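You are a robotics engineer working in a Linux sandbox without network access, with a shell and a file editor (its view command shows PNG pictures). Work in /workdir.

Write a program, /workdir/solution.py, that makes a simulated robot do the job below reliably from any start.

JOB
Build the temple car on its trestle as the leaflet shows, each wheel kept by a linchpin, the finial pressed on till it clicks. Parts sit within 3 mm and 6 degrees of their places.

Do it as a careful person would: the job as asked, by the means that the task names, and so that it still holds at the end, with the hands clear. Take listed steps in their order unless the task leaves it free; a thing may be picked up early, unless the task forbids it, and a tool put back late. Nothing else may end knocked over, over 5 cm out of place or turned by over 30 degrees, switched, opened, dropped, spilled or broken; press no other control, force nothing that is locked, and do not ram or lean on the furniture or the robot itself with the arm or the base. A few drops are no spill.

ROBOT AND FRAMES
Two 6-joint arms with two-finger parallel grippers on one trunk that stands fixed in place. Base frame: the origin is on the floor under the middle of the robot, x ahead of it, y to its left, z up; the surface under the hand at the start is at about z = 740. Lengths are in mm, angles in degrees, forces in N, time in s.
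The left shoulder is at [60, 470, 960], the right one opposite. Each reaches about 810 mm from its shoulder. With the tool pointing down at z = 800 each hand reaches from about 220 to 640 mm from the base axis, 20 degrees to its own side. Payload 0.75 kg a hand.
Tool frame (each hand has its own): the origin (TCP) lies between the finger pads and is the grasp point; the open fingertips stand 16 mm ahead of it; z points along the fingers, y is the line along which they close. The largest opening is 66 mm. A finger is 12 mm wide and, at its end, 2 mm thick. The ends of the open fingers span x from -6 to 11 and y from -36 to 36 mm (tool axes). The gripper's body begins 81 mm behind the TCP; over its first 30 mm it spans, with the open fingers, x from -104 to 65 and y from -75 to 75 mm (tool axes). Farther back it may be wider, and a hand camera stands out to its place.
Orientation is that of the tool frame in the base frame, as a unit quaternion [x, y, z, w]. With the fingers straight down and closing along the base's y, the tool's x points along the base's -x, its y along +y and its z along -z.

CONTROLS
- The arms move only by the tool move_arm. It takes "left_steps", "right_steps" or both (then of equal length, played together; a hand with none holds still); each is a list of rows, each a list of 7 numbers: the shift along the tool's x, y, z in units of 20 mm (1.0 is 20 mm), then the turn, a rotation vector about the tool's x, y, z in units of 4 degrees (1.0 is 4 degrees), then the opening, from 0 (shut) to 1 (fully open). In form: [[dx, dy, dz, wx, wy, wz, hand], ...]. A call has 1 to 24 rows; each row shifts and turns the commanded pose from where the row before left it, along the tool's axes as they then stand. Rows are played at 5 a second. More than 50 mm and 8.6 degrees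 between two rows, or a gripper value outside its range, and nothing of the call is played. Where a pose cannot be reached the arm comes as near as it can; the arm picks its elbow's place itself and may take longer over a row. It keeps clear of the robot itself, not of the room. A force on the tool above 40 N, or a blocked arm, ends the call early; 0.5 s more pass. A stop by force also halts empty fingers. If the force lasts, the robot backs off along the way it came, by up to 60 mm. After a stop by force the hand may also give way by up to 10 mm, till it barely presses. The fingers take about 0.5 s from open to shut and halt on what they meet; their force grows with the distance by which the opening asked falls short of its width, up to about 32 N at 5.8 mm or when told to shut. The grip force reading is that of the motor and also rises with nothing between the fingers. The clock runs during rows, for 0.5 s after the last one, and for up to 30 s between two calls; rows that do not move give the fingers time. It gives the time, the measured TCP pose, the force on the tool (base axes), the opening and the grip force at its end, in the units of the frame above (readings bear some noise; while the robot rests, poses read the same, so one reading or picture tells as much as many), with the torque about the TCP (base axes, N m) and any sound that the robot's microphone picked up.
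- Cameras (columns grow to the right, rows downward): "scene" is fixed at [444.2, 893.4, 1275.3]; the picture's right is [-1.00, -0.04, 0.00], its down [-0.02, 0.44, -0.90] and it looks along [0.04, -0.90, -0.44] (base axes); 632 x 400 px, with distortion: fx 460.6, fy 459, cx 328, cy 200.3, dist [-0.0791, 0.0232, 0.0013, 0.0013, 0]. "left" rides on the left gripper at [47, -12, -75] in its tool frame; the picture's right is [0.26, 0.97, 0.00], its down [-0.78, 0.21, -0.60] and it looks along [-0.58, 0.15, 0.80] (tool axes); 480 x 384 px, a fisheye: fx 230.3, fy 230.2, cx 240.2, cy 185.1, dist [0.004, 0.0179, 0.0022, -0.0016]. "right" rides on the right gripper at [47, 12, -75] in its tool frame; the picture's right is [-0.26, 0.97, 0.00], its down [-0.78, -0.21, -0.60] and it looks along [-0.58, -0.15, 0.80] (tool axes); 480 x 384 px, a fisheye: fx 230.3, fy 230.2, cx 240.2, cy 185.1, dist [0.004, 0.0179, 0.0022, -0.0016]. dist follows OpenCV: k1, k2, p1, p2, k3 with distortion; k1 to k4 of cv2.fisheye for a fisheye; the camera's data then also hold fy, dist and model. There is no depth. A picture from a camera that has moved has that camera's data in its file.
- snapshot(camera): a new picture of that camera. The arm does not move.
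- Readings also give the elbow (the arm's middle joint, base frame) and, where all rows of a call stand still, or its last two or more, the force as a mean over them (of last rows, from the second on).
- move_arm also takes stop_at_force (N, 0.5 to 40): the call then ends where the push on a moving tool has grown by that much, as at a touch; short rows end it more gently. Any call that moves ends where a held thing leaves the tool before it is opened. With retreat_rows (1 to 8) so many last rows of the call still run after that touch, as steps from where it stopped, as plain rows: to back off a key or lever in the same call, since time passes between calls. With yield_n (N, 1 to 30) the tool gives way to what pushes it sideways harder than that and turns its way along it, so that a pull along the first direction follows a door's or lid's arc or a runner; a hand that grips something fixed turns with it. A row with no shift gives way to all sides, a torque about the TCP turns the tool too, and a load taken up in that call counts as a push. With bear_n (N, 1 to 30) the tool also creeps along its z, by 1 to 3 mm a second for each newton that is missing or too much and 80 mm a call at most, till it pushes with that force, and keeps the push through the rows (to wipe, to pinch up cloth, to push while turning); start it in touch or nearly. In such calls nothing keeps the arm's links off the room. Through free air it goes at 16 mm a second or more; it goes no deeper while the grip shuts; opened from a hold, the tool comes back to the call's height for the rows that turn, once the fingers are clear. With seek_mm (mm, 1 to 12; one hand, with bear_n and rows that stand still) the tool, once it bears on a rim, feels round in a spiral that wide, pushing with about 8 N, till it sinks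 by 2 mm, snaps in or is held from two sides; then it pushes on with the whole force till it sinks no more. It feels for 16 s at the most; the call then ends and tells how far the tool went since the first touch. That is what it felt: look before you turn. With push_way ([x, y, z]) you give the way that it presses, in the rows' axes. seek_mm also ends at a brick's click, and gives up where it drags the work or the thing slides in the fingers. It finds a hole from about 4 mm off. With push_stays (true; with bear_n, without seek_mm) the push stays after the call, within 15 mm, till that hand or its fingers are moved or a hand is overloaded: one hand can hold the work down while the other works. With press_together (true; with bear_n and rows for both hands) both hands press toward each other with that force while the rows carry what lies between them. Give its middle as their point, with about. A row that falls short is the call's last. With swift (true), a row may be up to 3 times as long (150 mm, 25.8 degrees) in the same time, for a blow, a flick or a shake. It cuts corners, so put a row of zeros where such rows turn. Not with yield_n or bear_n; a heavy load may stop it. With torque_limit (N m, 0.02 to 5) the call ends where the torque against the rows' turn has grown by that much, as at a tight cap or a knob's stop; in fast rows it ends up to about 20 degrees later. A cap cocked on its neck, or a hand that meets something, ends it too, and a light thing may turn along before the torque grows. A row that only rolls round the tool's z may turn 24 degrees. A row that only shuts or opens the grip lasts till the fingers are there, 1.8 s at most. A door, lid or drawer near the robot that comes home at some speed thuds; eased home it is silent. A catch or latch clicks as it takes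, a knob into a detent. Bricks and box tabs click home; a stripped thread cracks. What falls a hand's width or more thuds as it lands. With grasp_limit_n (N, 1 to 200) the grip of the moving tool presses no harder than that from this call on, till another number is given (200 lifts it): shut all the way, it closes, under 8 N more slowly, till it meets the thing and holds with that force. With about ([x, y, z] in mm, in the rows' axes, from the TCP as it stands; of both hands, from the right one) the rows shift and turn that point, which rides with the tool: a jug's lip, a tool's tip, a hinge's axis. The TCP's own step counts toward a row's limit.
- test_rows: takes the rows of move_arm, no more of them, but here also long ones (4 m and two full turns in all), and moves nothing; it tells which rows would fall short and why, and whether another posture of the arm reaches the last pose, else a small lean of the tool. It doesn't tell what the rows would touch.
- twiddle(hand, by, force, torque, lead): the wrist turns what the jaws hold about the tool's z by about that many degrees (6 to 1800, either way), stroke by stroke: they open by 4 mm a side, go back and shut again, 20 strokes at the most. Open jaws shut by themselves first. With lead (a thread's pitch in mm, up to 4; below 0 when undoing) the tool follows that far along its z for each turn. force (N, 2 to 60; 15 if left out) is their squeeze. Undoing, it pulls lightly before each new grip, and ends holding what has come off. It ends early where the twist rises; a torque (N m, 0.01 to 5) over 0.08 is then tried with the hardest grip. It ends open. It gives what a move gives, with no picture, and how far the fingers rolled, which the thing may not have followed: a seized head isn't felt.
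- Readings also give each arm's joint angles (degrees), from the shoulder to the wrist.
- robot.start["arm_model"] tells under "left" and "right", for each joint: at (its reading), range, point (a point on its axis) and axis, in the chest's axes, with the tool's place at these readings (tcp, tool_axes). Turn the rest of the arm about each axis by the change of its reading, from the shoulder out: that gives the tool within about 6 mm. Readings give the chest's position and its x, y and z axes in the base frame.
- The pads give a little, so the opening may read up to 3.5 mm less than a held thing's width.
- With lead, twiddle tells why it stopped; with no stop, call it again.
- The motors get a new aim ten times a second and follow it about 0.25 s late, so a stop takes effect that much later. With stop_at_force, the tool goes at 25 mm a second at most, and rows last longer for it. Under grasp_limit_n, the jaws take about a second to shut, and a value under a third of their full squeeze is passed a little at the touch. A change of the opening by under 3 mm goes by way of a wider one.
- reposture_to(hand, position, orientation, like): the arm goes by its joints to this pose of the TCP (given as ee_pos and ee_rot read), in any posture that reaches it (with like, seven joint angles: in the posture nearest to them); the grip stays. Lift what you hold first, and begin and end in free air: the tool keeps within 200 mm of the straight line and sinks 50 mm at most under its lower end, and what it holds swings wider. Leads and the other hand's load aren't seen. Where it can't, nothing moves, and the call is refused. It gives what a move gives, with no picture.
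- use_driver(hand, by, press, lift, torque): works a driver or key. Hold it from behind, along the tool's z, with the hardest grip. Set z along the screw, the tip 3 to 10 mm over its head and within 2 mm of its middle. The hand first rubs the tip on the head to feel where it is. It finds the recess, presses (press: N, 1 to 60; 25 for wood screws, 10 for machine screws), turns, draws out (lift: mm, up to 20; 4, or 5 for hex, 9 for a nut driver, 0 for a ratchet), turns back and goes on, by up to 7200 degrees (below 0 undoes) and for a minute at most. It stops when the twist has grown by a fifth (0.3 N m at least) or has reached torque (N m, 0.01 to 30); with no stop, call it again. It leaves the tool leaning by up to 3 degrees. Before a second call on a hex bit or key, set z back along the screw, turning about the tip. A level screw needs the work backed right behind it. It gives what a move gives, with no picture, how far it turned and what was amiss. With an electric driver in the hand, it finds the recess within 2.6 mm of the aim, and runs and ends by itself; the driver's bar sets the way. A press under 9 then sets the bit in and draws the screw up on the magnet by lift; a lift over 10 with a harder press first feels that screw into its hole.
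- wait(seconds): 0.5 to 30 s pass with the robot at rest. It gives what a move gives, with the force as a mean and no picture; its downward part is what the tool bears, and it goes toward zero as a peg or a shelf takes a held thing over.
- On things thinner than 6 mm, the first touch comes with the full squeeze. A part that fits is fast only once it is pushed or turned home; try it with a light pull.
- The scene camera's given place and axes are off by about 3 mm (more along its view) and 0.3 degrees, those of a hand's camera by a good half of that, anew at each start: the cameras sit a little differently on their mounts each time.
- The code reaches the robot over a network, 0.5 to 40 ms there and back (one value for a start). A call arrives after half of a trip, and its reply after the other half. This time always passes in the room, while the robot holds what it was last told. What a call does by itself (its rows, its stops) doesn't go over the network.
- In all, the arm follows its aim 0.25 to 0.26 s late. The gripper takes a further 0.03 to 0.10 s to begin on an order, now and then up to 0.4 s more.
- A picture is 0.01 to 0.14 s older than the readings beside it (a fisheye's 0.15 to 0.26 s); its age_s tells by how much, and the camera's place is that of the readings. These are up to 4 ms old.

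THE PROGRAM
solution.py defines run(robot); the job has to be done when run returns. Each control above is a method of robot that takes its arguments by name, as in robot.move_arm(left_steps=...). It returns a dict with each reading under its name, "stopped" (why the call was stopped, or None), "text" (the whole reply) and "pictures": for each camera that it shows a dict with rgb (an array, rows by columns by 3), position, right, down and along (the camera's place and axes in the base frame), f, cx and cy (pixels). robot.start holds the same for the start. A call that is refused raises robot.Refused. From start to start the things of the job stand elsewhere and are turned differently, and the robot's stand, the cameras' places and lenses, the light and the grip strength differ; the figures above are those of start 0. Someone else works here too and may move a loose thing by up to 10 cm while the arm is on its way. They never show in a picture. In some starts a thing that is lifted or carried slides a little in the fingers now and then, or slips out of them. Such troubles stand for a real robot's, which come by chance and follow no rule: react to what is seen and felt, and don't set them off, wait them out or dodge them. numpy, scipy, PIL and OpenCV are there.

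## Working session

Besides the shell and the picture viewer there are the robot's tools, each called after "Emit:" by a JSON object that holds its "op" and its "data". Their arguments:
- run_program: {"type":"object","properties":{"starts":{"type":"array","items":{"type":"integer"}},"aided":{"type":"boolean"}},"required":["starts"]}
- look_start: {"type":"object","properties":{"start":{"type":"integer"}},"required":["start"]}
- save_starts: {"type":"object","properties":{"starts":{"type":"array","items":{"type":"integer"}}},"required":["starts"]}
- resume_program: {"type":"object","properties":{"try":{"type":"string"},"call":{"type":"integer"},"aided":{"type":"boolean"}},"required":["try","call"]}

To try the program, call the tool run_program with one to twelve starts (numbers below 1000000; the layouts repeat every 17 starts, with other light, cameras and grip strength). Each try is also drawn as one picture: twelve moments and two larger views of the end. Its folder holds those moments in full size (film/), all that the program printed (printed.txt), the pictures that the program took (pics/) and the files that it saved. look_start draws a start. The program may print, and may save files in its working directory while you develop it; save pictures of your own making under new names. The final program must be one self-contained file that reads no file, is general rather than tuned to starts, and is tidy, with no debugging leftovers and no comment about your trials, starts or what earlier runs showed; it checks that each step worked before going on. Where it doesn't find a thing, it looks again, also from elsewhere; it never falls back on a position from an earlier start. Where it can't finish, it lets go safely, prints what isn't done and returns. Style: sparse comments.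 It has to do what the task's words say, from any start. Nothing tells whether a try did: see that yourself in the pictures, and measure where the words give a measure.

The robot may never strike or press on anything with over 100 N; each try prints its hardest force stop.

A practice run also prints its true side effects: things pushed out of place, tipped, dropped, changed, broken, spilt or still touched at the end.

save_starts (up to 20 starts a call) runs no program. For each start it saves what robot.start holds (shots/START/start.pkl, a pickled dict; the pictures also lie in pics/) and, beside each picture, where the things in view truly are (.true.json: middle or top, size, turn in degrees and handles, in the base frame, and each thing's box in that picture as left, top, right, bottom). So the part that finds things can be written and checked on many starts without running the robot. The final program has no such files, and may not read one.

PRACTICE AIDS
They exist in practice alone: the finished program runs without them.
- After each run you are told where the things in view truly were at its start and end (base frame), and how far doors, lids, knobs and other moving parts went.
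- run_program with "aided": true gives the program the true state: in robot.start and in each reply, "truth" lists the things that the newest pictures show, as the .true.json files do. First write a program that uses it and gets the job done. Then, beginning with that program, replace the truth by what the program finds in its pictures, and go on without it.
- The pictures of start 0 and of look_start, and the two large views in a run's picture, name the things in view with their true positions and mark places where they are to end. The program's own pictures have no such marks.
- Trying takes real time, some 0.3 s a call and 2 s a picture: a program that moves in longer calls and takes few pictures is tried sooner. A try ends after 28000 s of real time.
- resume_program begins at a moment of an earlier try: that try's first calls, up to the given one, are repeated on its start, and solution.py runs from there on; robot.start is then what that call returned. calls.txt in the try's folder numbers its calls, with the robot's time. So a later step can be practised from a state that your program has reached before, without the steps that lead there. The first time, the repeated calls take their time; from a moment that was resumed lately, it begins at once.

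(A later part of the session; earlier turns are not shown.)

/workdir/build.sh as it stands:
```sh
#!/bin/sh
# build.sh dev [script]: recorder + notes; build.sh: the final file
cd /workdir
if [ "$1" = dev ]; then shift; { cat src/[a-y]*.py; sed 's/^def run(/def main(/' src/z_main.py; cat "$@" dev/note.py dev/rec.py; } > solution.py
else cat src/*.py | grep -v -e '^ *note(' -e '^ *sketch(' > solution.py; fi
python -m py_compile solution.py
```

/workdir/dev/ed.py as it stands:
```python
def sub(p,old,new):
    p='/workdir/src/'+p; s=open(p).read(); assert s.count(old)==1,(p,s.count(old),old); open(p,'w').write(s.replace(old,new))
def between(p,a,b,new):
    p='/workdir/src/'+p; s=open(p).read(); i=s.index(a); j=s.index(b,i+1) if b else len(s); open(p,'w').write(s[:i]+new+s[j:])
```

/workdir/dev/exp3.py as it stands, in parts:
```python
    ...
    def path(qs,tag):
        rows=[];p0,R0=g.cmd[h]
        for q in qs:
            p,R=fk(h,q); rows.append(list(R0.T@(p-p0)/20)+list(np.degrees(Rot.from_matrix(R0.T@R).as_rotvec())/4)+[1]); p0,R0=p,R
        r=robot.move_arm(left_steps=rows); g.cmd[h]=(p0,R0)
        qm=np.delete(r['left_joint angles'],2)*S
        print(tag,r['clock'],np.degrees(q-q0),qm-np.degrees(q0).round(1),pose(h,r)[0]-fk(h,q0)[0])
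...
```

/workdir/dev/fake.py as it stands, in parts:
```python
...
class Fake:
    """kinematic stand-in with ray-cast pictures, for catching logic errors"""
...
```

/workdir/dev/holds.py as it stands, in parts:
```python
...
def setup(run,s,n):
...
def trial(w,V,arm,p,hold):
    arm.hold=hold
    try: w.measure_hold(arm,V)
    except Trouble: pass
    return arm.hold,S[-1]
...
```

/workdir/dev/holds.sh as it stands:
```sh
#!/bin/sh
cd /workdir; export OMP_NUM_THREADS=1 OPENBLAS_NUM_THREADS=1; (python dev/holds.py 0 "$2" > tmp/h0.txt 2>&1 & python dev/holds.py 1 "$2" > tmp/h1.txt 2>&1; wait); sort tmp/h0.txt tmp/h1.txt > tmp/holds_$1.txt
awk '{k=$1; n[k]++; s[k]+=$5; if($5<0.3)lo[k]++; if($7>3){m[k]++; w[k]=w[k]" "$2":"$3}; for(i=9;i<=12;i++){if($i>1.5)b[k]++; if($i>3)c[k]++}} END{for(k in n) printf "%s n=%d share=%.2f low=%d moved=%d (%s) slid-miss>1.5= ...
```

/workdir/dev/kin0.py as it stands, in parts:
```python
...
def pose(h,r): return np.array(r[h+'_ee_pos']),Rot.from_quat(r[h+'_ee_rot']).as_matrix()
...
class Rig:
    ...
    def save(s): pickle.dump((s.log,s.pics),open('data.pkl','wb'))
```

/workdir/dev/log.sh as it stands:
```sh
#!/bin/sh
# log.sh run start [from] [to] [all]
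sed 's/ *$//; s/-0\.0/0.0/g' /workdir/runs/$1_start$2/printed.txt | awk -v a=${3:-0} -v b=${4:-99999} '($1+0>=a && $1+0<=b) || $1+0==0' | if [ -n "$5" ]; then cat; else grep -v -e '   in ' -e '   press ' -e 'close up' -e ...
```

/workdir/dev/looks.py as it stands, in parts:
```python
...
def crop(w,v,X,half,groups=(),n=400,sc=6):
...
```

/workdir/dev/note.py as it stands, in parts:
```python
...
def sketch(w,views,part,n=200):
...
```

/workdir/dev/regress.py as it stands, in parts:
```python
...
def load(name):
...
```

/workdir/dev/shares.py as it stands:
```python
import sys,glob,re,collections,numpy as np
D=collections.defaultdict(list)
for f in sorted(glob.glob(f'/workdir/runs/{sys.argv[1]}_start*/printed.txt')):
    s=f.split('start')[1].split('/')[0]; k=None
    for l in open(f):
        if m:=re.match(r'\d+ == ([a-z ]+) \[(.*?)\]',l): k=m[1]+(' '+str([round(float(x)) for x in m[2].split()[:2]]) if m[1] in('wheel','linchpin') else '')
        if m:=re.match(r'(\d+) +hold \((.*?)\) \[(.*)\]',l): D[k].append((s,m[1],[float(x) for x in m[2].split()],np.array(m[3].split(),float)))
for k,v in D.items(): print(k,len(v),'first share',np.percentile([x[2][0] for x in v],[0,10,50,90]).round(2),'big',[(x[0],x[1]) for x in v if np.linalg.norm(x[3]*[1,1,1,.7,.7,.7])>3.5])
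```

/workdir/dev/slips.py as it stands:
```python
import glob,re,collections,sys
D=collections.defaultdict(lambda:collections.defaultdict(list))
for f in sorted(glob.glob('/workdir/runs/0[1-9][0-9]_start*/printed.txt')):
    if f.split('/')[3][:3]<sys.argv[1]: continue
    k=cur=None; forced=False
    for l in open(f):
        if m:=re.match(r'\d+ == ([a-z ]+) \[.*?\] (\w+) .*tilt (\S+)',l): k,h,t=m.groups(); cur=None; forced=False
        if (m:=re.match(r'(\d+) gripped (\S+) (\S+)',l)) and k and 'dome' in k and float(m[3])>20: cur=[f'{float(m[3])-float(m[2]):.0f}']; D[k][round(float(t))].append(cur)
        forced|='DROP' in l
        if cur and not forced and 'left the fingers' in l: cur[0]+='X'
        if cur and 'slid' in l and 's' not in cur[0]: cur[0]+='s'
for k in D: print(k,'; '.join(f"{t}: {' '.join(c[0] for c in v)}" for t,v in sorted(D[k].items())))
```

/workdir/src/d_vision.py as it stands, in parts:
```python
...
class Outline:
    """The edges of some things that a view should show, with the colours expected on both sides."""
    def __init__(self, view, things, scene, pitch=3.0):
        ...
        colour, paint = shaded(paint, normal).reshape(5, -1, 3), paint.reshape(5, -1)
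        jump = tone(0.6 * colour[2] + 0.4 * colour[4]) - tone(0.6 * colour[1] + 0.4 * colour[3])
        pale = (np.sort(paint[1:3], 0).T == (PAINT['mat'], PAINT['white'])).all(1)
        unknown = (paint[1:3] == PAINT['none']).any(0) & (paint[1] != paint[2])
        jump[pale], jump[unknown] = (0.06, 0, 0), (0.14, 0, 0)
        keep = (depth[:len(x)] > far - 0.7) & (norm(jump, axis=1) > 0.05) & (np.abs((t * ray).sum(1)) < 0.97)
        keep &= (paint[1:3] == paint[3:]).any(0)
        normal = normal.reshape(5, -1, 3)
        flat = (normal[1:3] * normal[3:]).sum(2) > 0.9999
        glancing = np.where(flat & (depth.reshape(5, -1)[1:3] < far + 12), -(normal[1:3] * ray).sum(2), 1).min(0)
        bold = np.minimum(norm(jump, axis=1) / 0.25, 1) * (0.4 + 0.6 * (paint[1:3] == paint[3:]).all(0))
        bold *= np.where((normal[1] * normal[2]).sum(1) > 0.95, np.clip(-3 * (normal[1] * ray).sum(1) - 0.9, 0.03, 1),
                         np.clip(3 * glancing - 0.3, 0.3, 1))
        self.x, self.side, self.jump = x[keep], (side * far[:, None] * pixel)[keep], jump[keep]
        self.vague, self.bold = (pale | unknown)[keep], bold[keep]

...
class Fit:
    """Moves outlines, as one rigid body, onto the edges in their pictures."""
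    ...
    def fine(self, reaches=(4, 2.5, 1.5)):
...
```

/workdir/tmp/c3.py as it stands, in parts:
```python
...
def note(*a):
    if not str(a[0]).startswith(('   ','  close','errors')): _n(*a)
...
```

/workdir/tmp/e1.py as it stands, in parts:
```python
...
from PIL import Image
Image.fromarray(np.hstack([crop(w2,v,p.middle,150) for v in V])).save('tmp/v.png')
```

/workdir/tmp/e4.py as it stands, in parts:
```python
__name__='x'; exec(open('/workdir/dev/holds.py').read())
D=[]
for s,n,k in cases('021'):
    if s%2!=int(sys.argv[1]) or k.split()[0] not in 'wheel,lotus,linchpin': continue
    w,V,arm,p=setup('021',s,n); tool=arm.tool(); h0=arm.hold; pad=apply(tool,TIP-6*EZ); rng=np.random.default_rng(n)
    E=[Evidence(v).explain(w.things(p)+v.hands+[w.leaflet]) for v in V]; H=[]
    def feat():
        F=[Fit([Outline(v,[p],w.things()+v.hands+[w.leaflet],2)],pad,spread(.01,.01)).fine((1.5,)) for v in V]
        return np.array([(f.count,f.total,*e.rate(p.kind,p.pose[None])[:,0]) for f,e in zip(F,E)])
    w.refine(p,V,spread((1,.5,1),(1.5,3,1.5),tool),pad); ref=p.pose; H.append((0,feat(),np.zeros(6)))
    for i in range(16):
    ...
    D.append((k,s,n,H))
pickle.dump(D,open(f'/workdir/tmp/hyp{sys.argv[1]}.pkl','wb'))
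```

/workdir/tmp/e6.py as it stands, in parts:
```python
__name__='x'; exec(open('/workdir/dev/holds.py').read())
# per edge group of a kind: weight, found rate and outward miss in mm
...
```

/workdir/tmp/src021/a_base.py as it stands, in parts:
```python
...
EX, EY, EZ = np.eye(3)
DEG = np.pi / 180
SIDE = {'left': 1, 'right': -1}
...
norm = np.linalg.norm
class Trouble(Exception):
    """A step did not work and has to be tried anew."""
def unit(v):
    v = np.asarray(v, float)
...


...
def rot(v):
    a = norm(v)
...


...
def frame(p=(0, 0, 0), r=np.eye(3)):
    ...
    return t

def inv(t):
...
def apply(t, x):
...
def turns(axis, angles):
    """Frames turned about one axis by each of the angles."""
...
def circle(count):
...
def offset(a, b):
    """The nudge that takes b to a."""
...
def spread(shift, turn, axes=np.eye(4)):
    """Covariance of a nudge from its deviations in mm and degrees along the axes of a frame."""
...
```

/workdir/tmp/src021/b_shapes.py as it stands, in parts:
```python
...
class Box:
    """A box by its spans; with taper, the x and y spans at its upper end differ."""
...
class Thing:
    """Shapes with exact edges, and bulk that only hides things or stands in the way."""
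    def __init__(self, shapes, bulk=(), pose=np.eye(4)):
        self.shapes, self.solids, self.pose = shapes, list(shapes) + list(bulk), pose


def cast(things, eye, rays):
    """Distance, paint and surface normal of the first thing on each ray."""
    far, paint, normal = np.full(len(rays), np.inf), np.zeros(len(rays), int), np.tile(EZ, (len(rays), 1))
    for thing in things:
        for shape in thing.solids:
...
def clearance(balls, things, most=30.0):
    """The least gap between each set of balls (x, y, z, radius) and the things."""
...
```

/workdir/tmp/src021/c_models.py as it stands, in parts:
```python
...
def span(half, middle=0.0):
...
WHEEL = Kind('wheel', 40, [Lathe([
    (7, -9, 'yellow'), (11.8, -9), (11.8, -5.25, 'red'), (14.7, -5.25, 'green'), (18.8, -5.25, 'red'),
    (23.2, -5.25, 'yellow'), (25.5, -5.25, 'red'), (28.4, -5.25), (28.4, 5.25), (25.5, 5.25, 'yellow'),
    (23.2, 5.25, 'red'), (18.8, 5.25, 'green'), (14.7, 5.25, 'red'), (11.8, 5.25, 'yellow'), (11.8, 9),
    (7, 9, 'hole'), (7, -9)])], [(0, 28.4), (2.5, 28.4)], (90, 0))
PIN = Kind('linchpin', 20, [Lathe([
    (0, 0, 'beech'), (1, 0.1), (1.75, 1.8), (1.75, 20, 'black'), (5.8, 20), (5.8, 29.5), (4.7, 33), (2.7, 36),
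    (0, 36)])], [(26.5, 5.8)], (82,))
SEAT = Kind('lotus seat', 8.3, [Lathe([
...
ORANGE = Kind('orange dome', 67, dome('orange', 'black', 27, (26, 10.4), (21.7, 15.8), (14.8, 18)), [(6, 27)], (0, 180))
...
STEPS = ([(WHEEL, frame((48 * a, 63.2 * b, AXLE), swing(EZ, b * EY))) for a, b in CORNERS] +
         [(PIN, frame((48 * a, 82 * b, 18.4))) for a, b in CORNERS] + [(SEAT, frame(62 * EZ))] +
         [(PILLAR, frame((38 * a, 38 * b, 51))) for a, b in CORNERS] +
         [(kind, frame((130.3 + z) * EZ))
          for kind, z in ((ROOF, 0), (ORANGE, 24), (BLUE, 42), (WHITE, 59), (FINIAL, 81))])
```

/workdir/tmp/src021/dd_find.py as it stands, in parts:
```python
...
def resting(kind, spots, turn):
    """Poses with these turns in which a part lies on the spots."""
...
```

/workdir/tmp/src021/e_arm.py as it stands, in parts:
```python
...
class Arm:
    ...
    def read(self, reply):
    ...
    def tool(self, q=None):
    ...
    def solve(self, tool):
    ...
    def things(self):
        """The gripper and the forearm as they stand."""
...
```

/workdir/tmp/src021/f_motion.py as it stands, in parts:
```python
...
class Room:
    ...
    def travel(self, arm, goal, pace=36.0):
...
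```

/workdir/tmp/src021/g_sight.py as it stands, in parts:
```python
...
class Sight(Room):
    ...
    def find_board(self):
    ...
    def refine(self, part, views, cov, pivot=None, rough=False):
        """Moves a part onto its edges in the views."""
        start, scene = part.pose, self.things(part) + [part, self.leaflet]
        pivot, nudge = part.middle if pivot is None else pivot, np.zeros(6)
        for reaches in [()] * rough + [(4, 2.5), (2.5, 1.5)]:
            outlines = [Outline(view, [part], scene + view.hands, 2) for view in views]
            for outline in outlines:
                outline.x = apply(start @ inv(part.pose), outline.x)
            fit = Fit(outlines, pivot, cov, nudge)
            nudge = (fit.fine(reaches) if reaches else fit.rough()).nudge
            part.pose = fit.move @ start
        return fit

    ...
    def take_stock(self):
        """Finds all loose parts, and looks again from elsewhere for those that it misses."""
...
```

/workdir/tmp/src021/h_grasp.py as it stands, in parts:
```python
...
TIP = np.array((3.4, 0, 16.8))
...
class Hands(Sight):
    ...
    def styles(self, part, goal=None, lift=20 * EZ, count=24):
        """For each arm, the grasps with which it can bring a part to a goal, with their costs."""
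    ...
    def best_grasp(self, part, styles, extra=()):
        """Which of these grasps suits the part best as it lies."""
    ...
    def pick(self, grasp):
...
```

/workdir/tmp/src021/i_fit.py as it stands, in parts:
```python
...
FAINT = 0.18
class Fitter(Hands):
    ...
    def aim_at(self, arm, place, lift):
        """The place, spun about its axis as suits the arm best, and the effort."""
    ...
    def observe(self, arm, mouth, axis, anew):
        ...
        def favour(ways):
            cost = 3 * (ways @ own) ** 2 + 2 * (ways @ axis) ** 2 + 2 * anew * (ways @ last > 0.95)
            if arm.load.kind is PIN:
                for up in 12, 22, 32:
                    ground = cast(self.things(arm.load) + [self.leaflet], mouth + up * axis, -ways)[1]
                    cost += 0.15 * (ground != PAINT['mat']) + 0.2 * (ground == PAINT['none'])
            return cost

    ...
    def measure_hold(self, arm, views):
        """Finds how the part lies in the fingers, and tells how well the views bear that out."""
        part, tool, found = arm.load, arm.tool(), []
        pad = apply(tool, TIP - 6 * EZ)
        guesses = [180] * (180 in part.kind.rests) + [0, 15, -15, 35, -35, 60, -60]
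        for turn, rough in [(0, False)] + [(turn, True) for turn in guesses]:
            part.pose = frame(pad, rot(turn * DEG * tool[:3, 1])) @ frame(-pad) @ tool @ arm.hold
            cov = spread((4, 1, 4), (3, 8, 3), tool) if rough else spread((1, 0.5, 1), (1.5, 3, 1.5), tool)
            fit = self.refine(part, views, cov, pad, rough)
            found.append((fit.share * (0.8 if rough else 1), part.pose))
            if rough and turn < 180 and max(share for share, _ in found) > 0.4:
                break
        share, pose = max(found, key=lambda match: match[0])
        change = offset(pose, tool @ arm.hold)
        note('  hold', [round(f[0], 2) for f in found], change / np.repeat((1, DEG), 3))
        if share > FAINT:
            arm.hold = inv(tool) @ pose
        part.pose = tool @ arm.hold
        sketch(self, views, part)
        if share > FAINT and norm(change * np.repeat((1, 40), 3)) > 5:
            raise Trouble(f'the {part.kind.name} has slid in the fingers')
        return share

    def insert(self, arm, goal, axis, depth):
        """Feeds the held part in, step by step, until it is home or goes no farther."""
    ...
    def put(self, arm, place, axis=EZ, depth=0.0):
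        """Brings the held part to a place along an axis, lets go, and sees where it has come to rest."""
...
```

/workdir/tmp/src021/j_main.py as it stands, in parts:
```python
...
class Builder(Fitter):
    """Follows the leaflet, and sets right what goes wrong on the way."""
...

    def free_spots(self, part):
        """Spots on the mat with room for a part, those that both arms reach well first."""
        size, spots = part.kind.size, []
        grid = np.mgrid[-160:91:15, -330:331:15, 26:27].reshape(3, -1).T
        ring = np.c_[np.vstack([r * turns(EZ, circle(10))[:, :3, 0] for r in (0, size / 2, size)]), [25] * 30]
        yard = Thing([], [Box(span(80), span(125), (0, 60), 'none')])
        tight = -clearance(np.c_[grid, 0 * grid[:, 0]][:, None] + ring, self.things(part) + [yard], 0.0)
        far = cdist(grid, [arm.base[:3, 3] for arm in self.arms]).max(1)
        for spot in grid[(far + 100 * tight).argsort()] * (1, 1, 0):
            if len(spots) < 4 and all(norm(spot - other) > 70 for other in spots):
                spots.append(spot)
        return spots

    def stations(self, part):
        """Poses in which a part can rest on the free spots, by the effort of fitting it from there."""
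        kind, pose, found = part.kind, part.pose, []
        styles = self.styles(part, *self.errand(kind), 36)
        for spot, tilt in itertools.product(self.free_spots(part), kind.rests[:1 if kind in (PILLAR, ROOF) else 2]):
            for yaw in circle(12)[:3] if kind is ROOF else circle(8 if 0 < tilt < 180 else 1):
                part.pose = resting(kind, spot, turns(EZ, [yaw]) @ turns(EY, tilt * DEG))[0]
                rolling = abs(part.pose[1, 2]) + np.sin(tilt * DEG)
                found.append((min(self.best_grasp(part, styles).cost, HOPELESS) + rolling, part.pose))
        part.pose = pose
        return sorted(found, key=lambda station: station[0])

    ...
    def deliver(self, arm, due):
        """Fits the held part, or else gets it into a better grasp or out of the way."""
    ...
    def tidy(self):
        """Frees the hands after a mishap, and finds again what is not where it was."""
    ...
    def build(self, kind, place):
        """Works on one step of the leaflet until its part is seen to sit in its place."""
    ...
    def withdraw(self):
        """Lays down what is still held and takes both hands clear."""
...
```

```bash
cd /workdir && export OMP_NUM_THREADS=1 OPENBLAS_NUM_THREADS=1; python - <<'E'
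import sys; sys.path.insert(0,'dev')
from ed import *
between('d_vision.py','        flat = (normal[1:3]','        self.x, self.side','''        facing = np.clip(-3 * (normal[1:3] * ray).sum(2) - 0.8, 0.05, 1)
        glossy = ((normal[1] * normal[2]).sum(1) > 0.95) | (np.abs(normal[1:3] @ things[0].face) > 0.999)
        bold = np.minimum(norm(jump, axis=1) / 0.25, 1) * (0.4 + 0.6 * (paint[1:3] == paint[3:]).all(0))
        bold *= np.where(glossy, facing, 1).min(0)
''')
sub('b_shapes.py','''list(shapes) + list(bulk), pose
''','''list(shapes) + list(bulk), pose

    @property
    def face(self):
        """The normal of a turned thing's flat faces, whose edges are lost in glare when seen at a slant."""
        return self.pose[:3, 2] * isinstance(self.shapes[0], Lathe)
''')
sub('c_models.py',"(1, 0.1), (1.75, 1.8), (1.75, 20, 'black'), (5.8, 20), (5.8, 29.5), (4.7, 33), (2.7, 36),\n    (0, 36)]","(1.1, 0.1), (1.9, 1.8), (1.9, 20, 'black'), (5.7, 20), (5.7, 29.5), (4.6, 33), (2.6, 35.7),\n    (0, 35.7)]")
E
(python tmp/e4.py 0 & python tmp/e4.py 1; wait) 2>&1 | tail -5; python tmp/e5.py | grep -e '^share' -e '^pers' -e psh
```

```text
share       | wheel true [0.12 0.6 ] lost 1 margin [-0.36  0.16  0.38] | linch true [0.31 0.46] lost 5 margin [-0.04 -0.    0.1 ] | lotus true [0.23 0.45] lost 1 margin [-0.03  0.02  0.07]
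pershare    | wheel true [0.12 0.53] lost 1 margin [-0.27  0.18  0.32] | linch true [0.27 0.46] lost 4 margin [-0.11  0.03  0.15] | lotus true [0.19 0.42] lost 3 margin [-0.12 -0.07  0.12]
share+col   | wheel true [0.12 0.75] lost 2 margin [-0.31  0.2   0.45] | linch true [0.34 0.57] lost 4 margin [-0.03  0.01  0.12] | lotus true [0.22 0.43] lost 1 margin [-0.03  0.04  0.09]
psh+pcol    | wheel true [0.13 0.69] lost 1 margin [-0.23  0.19  0.4 ] | linch true [0.33 0.57] lost 4 margin [-0.15  0.02  0.19] | lotus true [0.23 0.49] lost 2 margin [-0.13 -0.04  0.13]
psh+col     | wheel true [0.12 0.69] lost 1 margin [-0.22  0.18  0.4 ] | linch true [0.33 0.55] lost 4 margin [-0.14  0.01  0.17] | lotus true [0.23 0.51] lost 2 margin [-0.14 -0.04  0.13]
psh+1pcol   | wheel true [0.13 0.85] lost 1 margin [-0.18  0.2   0.48] | linch true [0.39 0.66] lost 4 margin [-0.18  0.04  0.21] | lotus true [0.04 0.58] lost 2 margin [-0.15 -0.03  0.16]
share+odds  | wheel true [0.12 0.76] lost 1 margin [-0.32  0.2   0.45] | linch true [0.35 0.59] lost 4 margin [-0.03  0.01  0.13] | lotus true [0.24 0.42] lost 1 margin [-0.03  0.03  0.09]
```

```bash
cd /workdir && cat > tmp/e8.py <<'E'
import pickle,numpy as np
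np.set_printoptions(suppress=True,precision=2,linewidth=200)
D=sum((pickle.load(open(f'/workdir/tmp/hyp{i}.pkl','rb')) for i in(0,1)),[])
g=lambda f:f[:,0].sum()/(f[:,1].sum()+1e-6)
for k,s,n,H in D:
    b=max([h for h in H if h[0]>3],key=lambda h:g(h[1]),default=None)
    if b and g(b[1])>g(H[0][1]): print(k[:5],s,n,H[0][1][:,:2].round().ravel(),b[1][:,:2].round().ravel(),round(b[0]),(b[2]*[1,1,1,57,57,57]).round())
for kind in('wheel','linchpin','lotus seat'): print(kind,'hit rate of single searches',[np.mean([h[0]<1.5 for k,s,n,H in D if k==kind for h in H[sl]]).round(2) for sl in (slice(1,5),slice(5,None,2),slice(6,None,2))])
E
python tmp/e8.py
```

```text
linch 116 278 [25. 69. 10. 16.] [28. 63.  7. 19.] 4 [ 2. -0.  1.  1.  8. -1.]
lotus 130 512 [29. 74. 19. 33.] [ 91. 168.  16.  56.] 4 [-2.  1.  4. -0. -6.  1.]
linch 115 481 [32. 69.  2.  4.] [32. 64.  9. 20.] 4 [ 4.  1. -2. -1. 10.  1.]
linch 121 311 [28. 64.  7. 13.] [31. 64.  9. 23.] 12 [10. -2. -7.  3. 30. -2.]
linch 121 404 [24. 59.  3. 17.] [25. 56.  8. 27.] 4 [-0.  1.  3. -1.  3.  0.]
wheel 129 49 [ 14. 125.   4.  30.] [ 70. 130.  10.  36.] 3 [ 3.  0.  1.  1.  4. -1.]
linch 131 384 [17. 61. 11. 16.] [18. 59. 14. 17.] 4 [ 1. -1. -3. -0. -1. -0.]
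wheel hit rate of single searches [np.float64(0.21), np.float64(0.9), np.float64(0.62)]
linchpin hit rate of single searches [np.float64(0.0), np.float64(0.74), np.float64(0.5)]
lotus seat hit rate of single searches [np.float64(0.09), np.float64(0.83), np.float64(0.62)]
```

```bash
cd /workdir && dev/holds.sh a wheel,lotus,linchpin; python - <<'E'
import sys; sys.path.insert(0,'dev')
from ed import *
sub('g_sight.py','''            outlines = [Outline(view, [part], scene + view.hands, 2) for view in views]
''','''            outlines = [Outline(view, [part], scene + view.hands, max(2, 380 / norm(view.pose[:3, 3] - pivot)))
                        for view in views]
''')
E
dev/holds.sh b wheel,lotus,linchpin
```

```text
wheel n=45 share=0.58 low=1 moved=0 () slid-miss>1.5=7 >3=4
linch n=44 share=0.46 low=0 moved=0 () slid-miss>1.5=41 >3=22
lotus n=14 share=0.42 low=4 moved=0 () slid-miss>1.5=19 >3=7
wheel n=45 share=0.56 low=1 moved=0 () slid-miss>1.5=5 >3=2
linch n=44 share=0.50 low=0 moved=0 () slid-miss>1.5=43 >3=20
lotus n=14 share=0.45 low=3 moved=0 () slid-miss>1.5=17 >3=4
```

```bash
cd /workdir && python - <<'E'
import sys; sys.path.insert(0,'dev')
from ed import *
between('i_fit.py','        guesses = [180]',"        note('  hold'",'''        guesses = [180] * (180 in part.kind.rests) + [0, 10, -10, 25, -25, 45, -45, 65, -65]
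        for turn, rough in [(0, False)] + [(turn, True) for turn in guesses]:
            part.pose = frame(pad, rot(turn * DEG * tool[:3, 1])) @ frame(-pad) @ tool @ arm.hold
            cov = spread((4, 1, 4), (3, 8, 3), tool) if rough else spread((1, 0.5, 1), (1.5, 3, 1.5), tool)
            fit = self.refine(part, views, cov, pad, rough)
            change = norm(offset(part.pose, tool @ arm.hold) * np.repeat((1, 40), 3))
            found.append((fit.share * np.interp(change, (2, 5, 30), (1 - 0.1 * rough, 0.87, 0.7)), change, part.pose))
            share, change, pose = max(found, key=lambda match: match[0])
            if rough and share > 0.4 and sum(norm(other[2][:3, 2:] - pose[:3, 2:]) < 1.5 for other in found) > 1:
                break
''')
between('i_fit.py',"        note('  hold'","        return share",'''        note('  hold', [round(f[0], 2) for f in found], offset(pose, tool @ arm.hold) / np.repeat((1, DEG), 3))
        if share > FAINT:
            arm.hold = inv(tool) @ pose
        part.pose = tool @ arm.hold
        sketch(self, views, part)
        if share > FAINT and change > 5:
            raise Trouble(f'the {part.kind.name} has slid in the fingers')
''')
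E
dev/holds.sh c wheel,lotus,linchpin,pillar,roof,orange,blue,white,finial
```

```text
wheel n=45 share=0.56 low=1 moved=0 () slid-miss>1.5=6 >3=2
pilla n=44 share=0.57 low=0 moved=0 () slid-miss>1.5=0 >3=0
finia n=11 share=0.51 low=1 moved=1 ( 116:961) slid-miss>1.5=11 >3=5
white n=11 share=0.82 low=0 moved=0 () slid-miss>1.5=2 >3=1
linch n=44 share=0.50 low=0 moved=0 () slid-miss>1.5=32 >3=10
lotus n=14 share=0.44 low=3 moved=0 () slid-miss>1.5=7 >3=0
roof n=11 share=0.55 low=0 moved=0 () slid-miss>1.5=0 >3=0
orang n=11 share=0.62 low=1 moved=0 () slid-miss>1.5=15 >3=3
blue n=12 share=0.77 low=0 moved=1 ( 133:839) slid-miss>1.5=4 >3=0
```

```bash
cd /workdir && grep -e "116 961" -e "133 839" -e finia -e orang tmp/holds_c.txt | cut -c1-70 | paste - - ; dev/log.sh 021 116 955 990 | head -4; dev/log.sh 021 133 835 870 | head -5; dev/log.sh 021 112 830 870 | head -5; cat > tmp/e3.py <<'E'
__name__='x'; exec(open('/workdir/dev/holds.py').read())
from PIL import Image
R=[]
for s,n in eval(sys.argv[1]):
    w,V,arm,p=setup('021',s,n); h0=arm.hold; c=p.middle
    R.append(np.vstack([crop(w,v,c,p.kind.size*.8+8,[[p]],300,4) for v in V]))
    h,sh=trial(w,V,arm,p,h0); print(s,n,[float(x) for x in sh],offset(h,h0)/np.repeat((1,DEG),3))
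    R.append(np.vstack([crop(w,v,c,p.kind.size*.8+8,[[p]],300,4) for v in V]))
Image.fromarray(np.hstack(R)).save('tmp/v.png')
E
python tmp/e3.py "((116,961),(133,839))"
```

```text
blue  133 839 share 0.75 moved 5.1 | 0.3 0.4 0.3 0.3	finia 112 961 share 0.49 moved 1.9 | 0.6 0.4 0.6 0.3
finia 113 970 share 0.61 moved 0.8 | 8.0 5.2 0.5 0.5	finia 114 977 share 0.62 moved 0.7 | 0.2 0.3 0.3 0.3
finia 115 1014 share 0.57 moved 1.2 | 0.5 0.8 0.1 0.4	finia 116 961 share 0.22 moved 3.9 | 3.8 2.6 3.1 1.8
finia 120 962 share 0.56 moved 1.2 | 0.5 0.5 0.6 0.4	finia 121 966 share 0.45 moved 2.5 | 0.4 1.7 0.3 1.5
finia 129 910 share 0.56 moved 0.4 | 0.3 0.1 0.7 0.7	finia 130 956 share 0.57 moved 1.3 | 0.2 0.5 0.2 0.4
finia 131 941 share 0.41 moved 0.6 | 1.9 1.6 9.1 1.8	finia 133 966 share 0.56 moved 1.5 | 0.1 0.1 0.2 0.6
orang 112 777 share 0.81 moved 1.5 | 2.2 1.7 2.2 2.2	orang 113 801 share 0.56 moved 1.3 | 1.7 1.8 1.4 2.5
orang 114 815 share 0.50 moved 1.5 | 0.8 0.8 0.8 0.7	orang 115 829 share 0.72 moved 0.9 | 0.7 0.6 0.7 0.8
orang 116 799 share 0.46 moved 0.2 | 2.6 0.5 0.5 2.9	orang 120 802 share 0.75 moved 1.2 | 0.3 0.3 0.3 0.2
orang 121 799 share 0.76 moved 0.4 | 1.6 0.7 0.7 1.7	orang 129 751 share 0.54 moved 1.2 | 1.6 0.6 1.3 0.2
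orang 130 791 share 0.76 moved 1.3 | 0.3 0.5 0.4 0.4	orang 131 772 share 0.10 moved 2.9 | 5.0 5.1 0.2 10.4
orang 133 780 share 0.85 moved 0.7 | 0.3 0.4 0.3 0.3	
the left arm stopped: stopped in row 8 (left hand): the held thing left the tool; the commanded pose is now the measured one
the orange dome has left the fingers
961   hold (0.52 0.42) [-0.2 -1.2 0.9 -1.2 1.0 -0.1]
983 placed finial [-0.7 0.4 0.0 0.7 0.4 0.0] 0.64
the wheel has slid in the fingers
the lotus seat is not where it was seen
839   hold (0.77 0.46 0.70) [-0.1 2.0 0.1 -1.8 1.4 -0.1]
848 JAM blue dome [-0.3 -0.3 49.0]
858   hold (0.86 0.39 0.69) [0.4 2.4 0.3 1.3 -0.5 0.0]
the wheel has slid in the fingers
the wheel has slid in the fingers
835   hold (0.77 0.39 0.56) [-0.7 1.0 1.4 0.4 0.9 0.2]
845 JAM blue dome [0.4 0.6 48.8]
855   hold (0.71 0.37 0.57) [0.0 0.9 0.2 -0.2 0.0 0.0]
116 961 [0.22, 0.24, 0.39, 0.21, 0.35, 0.13, 0.18, 0.08, 0.09, 0.1] [ 1.13 -0.41 -2.19 -0.54  9.77  1.57]
133 839 [0.75, 0.53, 0.75, 0.74] [-2.74 -0.36  4.22 -0.12  0.22  0.36]
```

View /workdir/tmp/v.png

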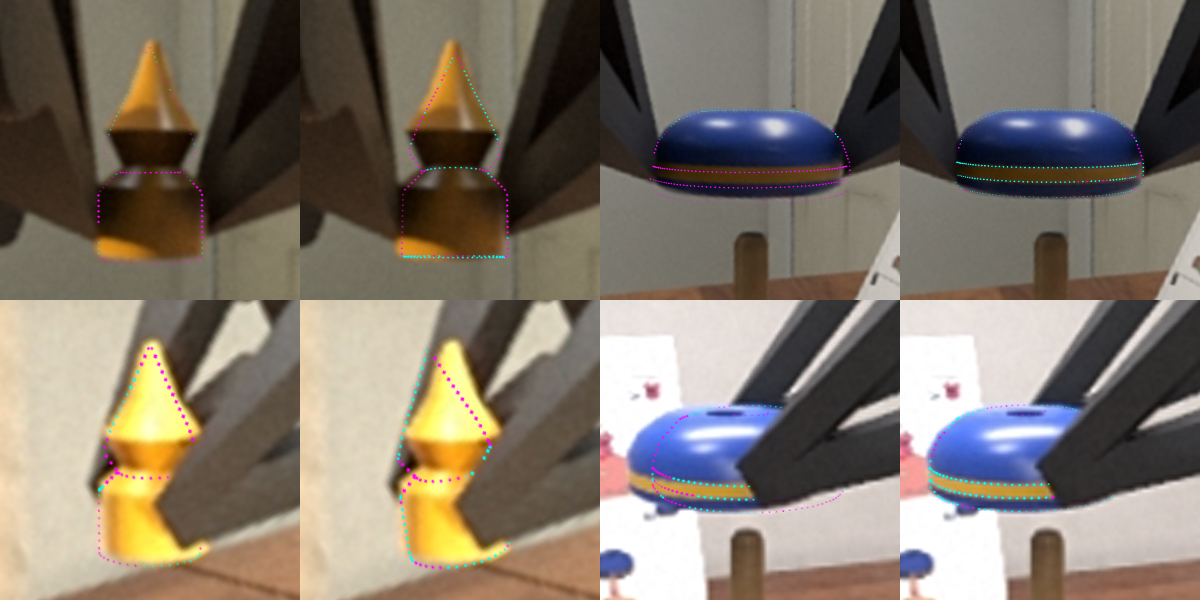

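```bash
cd /workdir && python - <<'E'
import sys; sys.path.insert(0,'dev')
from ed import *
sub('d_vision.py','(np.abs(normal[1:3] @ things[0].face) > 0.999)','(np.abs((normal[1:3] + normal[3:]) @ things[0].face) > 1.99)')
E
cat > tmp/e9.py <<'E'
__name__='x'; exec(open('/workdir/dev/holds.py').read())
for s,n in ((116,961),(131,941),(113,970),(121,966)):
  w,V,arm,p=setup('021',s,n); tool=arm.tool(); pad=apply(tool,TIP-6*EZ); p0=p.pose
  f=w.refine(p,V,spread((1,.5,1),(1.5,3,1.5),tool),pad); print(s,round(f.share,2),offset(p.pose,p0)/np.repeat((1,DEG),3),[[round(float(x),2) for x in (lambda f:(f.share,f.total))(Fit([Outline(v,[p],w.things()+v.hands+[w.leaflet],2)],p.middle,spread(.01,.01)).fine())] for v in V])
E
python tmp/e9.py; sed "s#exec(open('/workdir/dev/holds.py').read())#exec(open('/workdir/dev/holds.py').read()); [exec(open(f).read(),globals()) for f in ('/workdir/tmp/src021/d_vision.py',)]#" tmp/e9.py > tmp/e10.py; python tmp/e10.py
```

```text
116 0.21 [ 0.01 -0.04  0.85 -0.33  0.23 -0.02] [[0.32, 31.09], [0.19, 32.15]]
131 0.43 [ 0.06 -0.19  0.53 -0.49 -0.53 -0.  ] [[0.46, 62.28], [0.23, 6.39]]
113 0.58 [ 0.03  0.15  0.73  0.4  -0.3   0.01] [[0.35, 26.73], [0.69, 28.12]]
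121 0.45 [ 0.76  0.01  1.78 -0.39 -1.38 -0.01] [[0.51, 96.67], [0.35, 5.19]]
116 0.52 [-0.33 -1.14  0.69 -1.67  1.12 -0.03] [[0.58, 82.29], [0.44, 45.8]]
131 0.58 [-0.49 -1.04  0.95 -0.42 -1.04  0.03] [[0.5, 91.54], [0.74, 26.95]]
113 0.73 [-0.04  0.22  0.73  0.25 -0.79  0.06] [[0.69, 74.92], [0.81, 42.13]]
121 0.58 [ 0.56 -0.01  2.02 -0.66 -1.03 -0.01] [[0.51, 97.3], [0.72, 23.46]]
```

```bash
cd /workdir && python - <<'E'
import sys; sys.path.insert(0,'dev')
from ed import *
sub('d_vision.py','''        glossy = ((normal[1] * normal[2]).sum(1) > 0.95) | (np.abs((normal[1:3] + normal[3:]) @ things[0].face) > 1.99)
''','''        glossy = (np.abs(normal[3:] @ things[0].face) > 0.999) & (depth.reshape(5, -1)[3:] < far + 12)
        glossy |= (normal[1] * normal[2]).sum(1) > 0.95
''')
E
python tmp/e9.py; dev/holds.sh d wheel,lotus,linchpin,pillar,roof,orange,blue,white,finial
```

```text
116 0.52 [-0.33 -1.15  0.7  -1.61  1.1  -0.03] [[0.6, 82.29], [0.44, 45.25]]
131 0.58 [-0.49 -1.04  0.95 -0.42 -1.04  0.03] [[0.5, 91.54], [0.74, 26.95]]
113 0.73 [-0.04  0.22  0.73  0.25 -0.79  0.06] [[0.69, 74.92], [0.81, 42.13]]
121 0.58 [ 0.56 -0.01  2.02 -0.66 -1.03 -0.01] [[0.51, 97.3], [0.72, 23.46]]
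wheel n=45 share=0.50 low=4 moved=0 () slid-miss>1.5=20 >3=11
pilla n=44 share=0.58 low=0 moved=0 () slid-miss>1.5=0 >3=0
finia n=11 share=0.64 low=0 moved=0 () slid-miss>1.5=3 >3=1
white n=11 share=0.80 low=0 moved=0 () slid-miss>1.5=0 >3=0
linch n=44 share=0.51 low=0 moved=0 () slid-miss>1.5=30 >3=12
lotus n=14 share=0.41 low=3 moved=0 () slid-miss>1.5=3 >3=1
roof n=11 share=0.55 low=0 moved=0 () slid-miss>1.5=0 >3=0
orang n=11 share=0.66 low=1 moved=0 () slid-miss>1.5=9 >3=5
blue n=12 share=0.76 low=0 moved=1 ( 133:839) slid-miss>1.5=6 >3=2
```

```bash
cd /workdir && python - <<'E'
import sys; sys.path.insert(0,'dev')
from ed import *
sub('d_vision.py','(np.abs(normal[3:] @ things[0].face) > 0.999) & (depth.reshape(5, -1)[3:] < far + 12)','(np.abs(normal[1:3] @ things[0].face) > 0.999) & (depth.reshape(5, -1)[1:3] < far + 8)')
sub('i_fit.py','''            cost = 3 * (ways @ own) ** 2 + 2 * (ways @ axis) ** 2 + 2 * anew * (ways @ last > 0.95)
''','''            cost = 3 * (ways @ own) ** 2 + 2 * anew * (ways @ last > 0.95)
            cost += 8 * (np.abs(ways @ axis) - 0.65) ** 2 if arm.load.kind is WHEEL else 2 * (ways @ axis) ** 2
''')
between('j_main.py','    def free_spots','    def stations','''    def free_spots(self, part):
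        """Spots on the mat with room for a part: some that both arms reach, and some for each arm."""
        size, spots = norm(part.kind.skin - part.kind.middle, axis=1).max(), []
        grid = np.mgrid[-160:91:15, -345:346:15, 29:30].reshape(3, -1).T
        ring = np.c_[np.vstack([r * turns(EZ, circle(10))[:, :3, 0] for r in (0, size / 2, size)]), [28] * 30]
        yard = Thing([], [Box(span(80), span(125), (0, 60), 'none')])
        tight = clearance(np.c_[grid, 0 * grid[:, 0]][:, None] + ring, self.things(part) + [yard], 0.0)
        far = cdist(grid, [arm.base[:3, 3] for arm in self.arms])
        for reach, count in (far.max(1), 3), (far[:, 0].clip(450), 5), (far[:, 1].clip(450), 7):
            for spot in grid[(reach + 3 * tight ** 2).argsort()] * (1, 1, 0):
                if len(spots) < count and all(norm(spot - other) > 70 for other in spots):
                    spots.append(spot)
        return spots

''')
E
dev/holds.sh e wheel,lotus,orange,blue,finial
```

```text
wheel n=45 share=0.55 low=2 moved=0 () slid-miss>1.5=14 >3=7
finia n=11 share=0.64 low=0 moved=0 () slid-miss>1.5=3 >3=1
lotus n=14 share=0.42 low=2 moved=0 () slid-miss>1.5=8 >3=1
orang n=11 share=0.66 low=1 moved=0 () slid-miss>1.5=7 >3=3
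blue n=12 share=0.76 low=0 moved=1 ( 133:839) slid-miss>1.5=1 >3=0
```

```bash
cd /workdir && cat > tmp/dome.py <<'E'

_grasps=grasps; MODE=[None]
def grasps(kind,count):
    t,w,c=_grasps(kind,count)
    if MODE[0] is None: return t,w,c
    tilt=np.arctan2(-t[:,0,2,0],-t[:,0,2,2])/DEG
    k=(np.abs(tilt)<30 if MODE[0]==1 else (tilt>54)&(tilt<66))&(w[:,0]>53.9); t=t[k].copy()
    if MODE[0]==2: t[...,:3,3]+=3.5*unit(t[...,:3,2]*(1,1,0))
    return t,w[k],c[k]
def main(robot):
    b=Builder(robot); b.find_board(); b.take_stock(); part=[p for p in b.parts if p.kind is ORANGE][0]
    seed=int(abs(robot.start['left_force'][0]*1000+robot.start['right_force'][1]*100+robot.start['left_ee_pos'][0]*10+robot.start['right_force'][2]*10))
    for i in range(7):
        try:
            MODE[0]=None; b.tidy()
            for a in b.arms:
                if a.load: b.deliver(a,False)
            MODE[0]=(seed+i)%3; g=b.best_grasp(part,b.styles(part,count=72))
            if g.cost>12: MODE[0]=None; g=b.best_grasp(part,b.styles(part,count=72))
            note('MODE',MODE[0],g.arm.name,g.cost,np.arctan2(-g.tool[2,0],-g.tool[2,2])/DEG); MODE[0]=None
            b.pick(g); a=g.arm
            for z in (260,200,150):
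                goal,c=b.aim_at(a,frame((-30,60*SIDE[a.name],z)),EZ)
                if c<20: b.travel(a,a.solve(goal@inv(a.hold)),28); break
            note('CARRIED',a.width,a.girth)
            S=[resting(ORANGE,s,np.eye(4)[None])[0] for s in b.free_spots(part)]
            b.put(a,min(S,key=lambda s:b.aim_at(a,s,18*EZ)[1]))
        except Trouble as t: note('TROUBLE'); print(t)
    MODE[0]=None
    for step in STEPS[:6]: print(b.build(*step))
    b.withdraw()
E
cat > tmp/c4.py <<'E'
exec(open('/workdir/dev/fake.py').read())
sketch=lambda *a:None
_n=note
def note(*a):
    if not str(a[0]).startswith(('   ','  close','errors','found','before')): _n(*a)
main=run; exec(open(sys.argv[2]).read())
t=time.time(); main(Fake(int(sys.argv[1]))); print('cpu',time.time()-t)
E
export OMP_NUM_THREADS=1 OPENBLAS_NUM_THREADS=1; python tmp/c4.py 29 tmp/dome.py 2>&1 | grep -v -e gripped -e hold | tail -32 | cut -c1-120
```

```text
181 placed orange dome [0.0 -0.0 0.3 -0.0 -0.2 0.1] 0.99
181 MODE 1 right 2.14 0.00
196 CARRIED 53.36 53.36
   FAKE: released orange dome [ -55.02 -270.      7.92] gap -1.4
221 placed orange dome [0.0 -0.1 0.4 -0.2 -0.1 0.2] 1.00
221 MODE 2 right 4.73 56.00
237 CARRIED 53.35 53.35
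   FAKE: released orange dome [ -54.97 -269.95    7.98] gap -1.2
261 placed orange dome [0.0 0.1 0.2 -0.0 0.1 0.0] 0.98
261 MODE 0 right 5.32 56.00
277 CARRIED 53.33 53.33
   FAKE: released orange dome [ -55.06 -269.91    7.98] gap -1.2
301 placed orange dome [-0.1 0.2 0.2 0.1 -0.0 0.0] 0.97
301 == wheel [48.0 63.2 31.8] left 1.54 1.06 tilt 72.00 [-190.0 189.0 28.3] 372.70
354 placed wheel [-0.0 -0.0 -0.0 -0.0 0.0 -0.0] 0.99
True
354 == wheel [48.0 -63.2 31.8] right 2.20 1.69 tilt -60.00 [-158.1 -205.2 28.2] 428.20
406 placed wheel [-0.0 0.0 -0.0 -0.0 -0.1 0.0] 0.98
True
406 == wheel [-48.0 63.2 31.8] left 1.12 1.04 tilt 60.00 [-114.0 31.3 28.9] 481.00
462 placed wheel [0.0 0.0 -0.0 0.0 0.2 -0.0] 0.99
True
462 == wheel [-48.0 -63.2 31.8] right 1.26 1.05 tilt 60.00 [-158.0 -84.0 28.7] 549.60
516 placed wheel [0.1 -0.1 0.0 0.0 -0.2 0.0] 0.99
True
516 == linchpin [48.0 82.0 18.4] left 2.67 2.16 tilt 24.00 [-35.0 205.0 20.9] 609.80
561 placed linchpin [0.1 -0.2 -0.2 -0.4 -0.2 0.0] 1.00
True
561 == linchpin [48.0 -82.0 18.4] right 3.73 3.21 tilt 36.00 [-35.0 -205.0 20.9] 657.50
606 placed linchpin [0.1 0.0 -0.0 -0.0 -0.3 0.0] 0.96
True
cpu 107.94997048377991
```

```bash
cd /workdir; ./build.sh dev tmp/dome.py && cp -r src tmp/src022
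```

```text
(no output)
```

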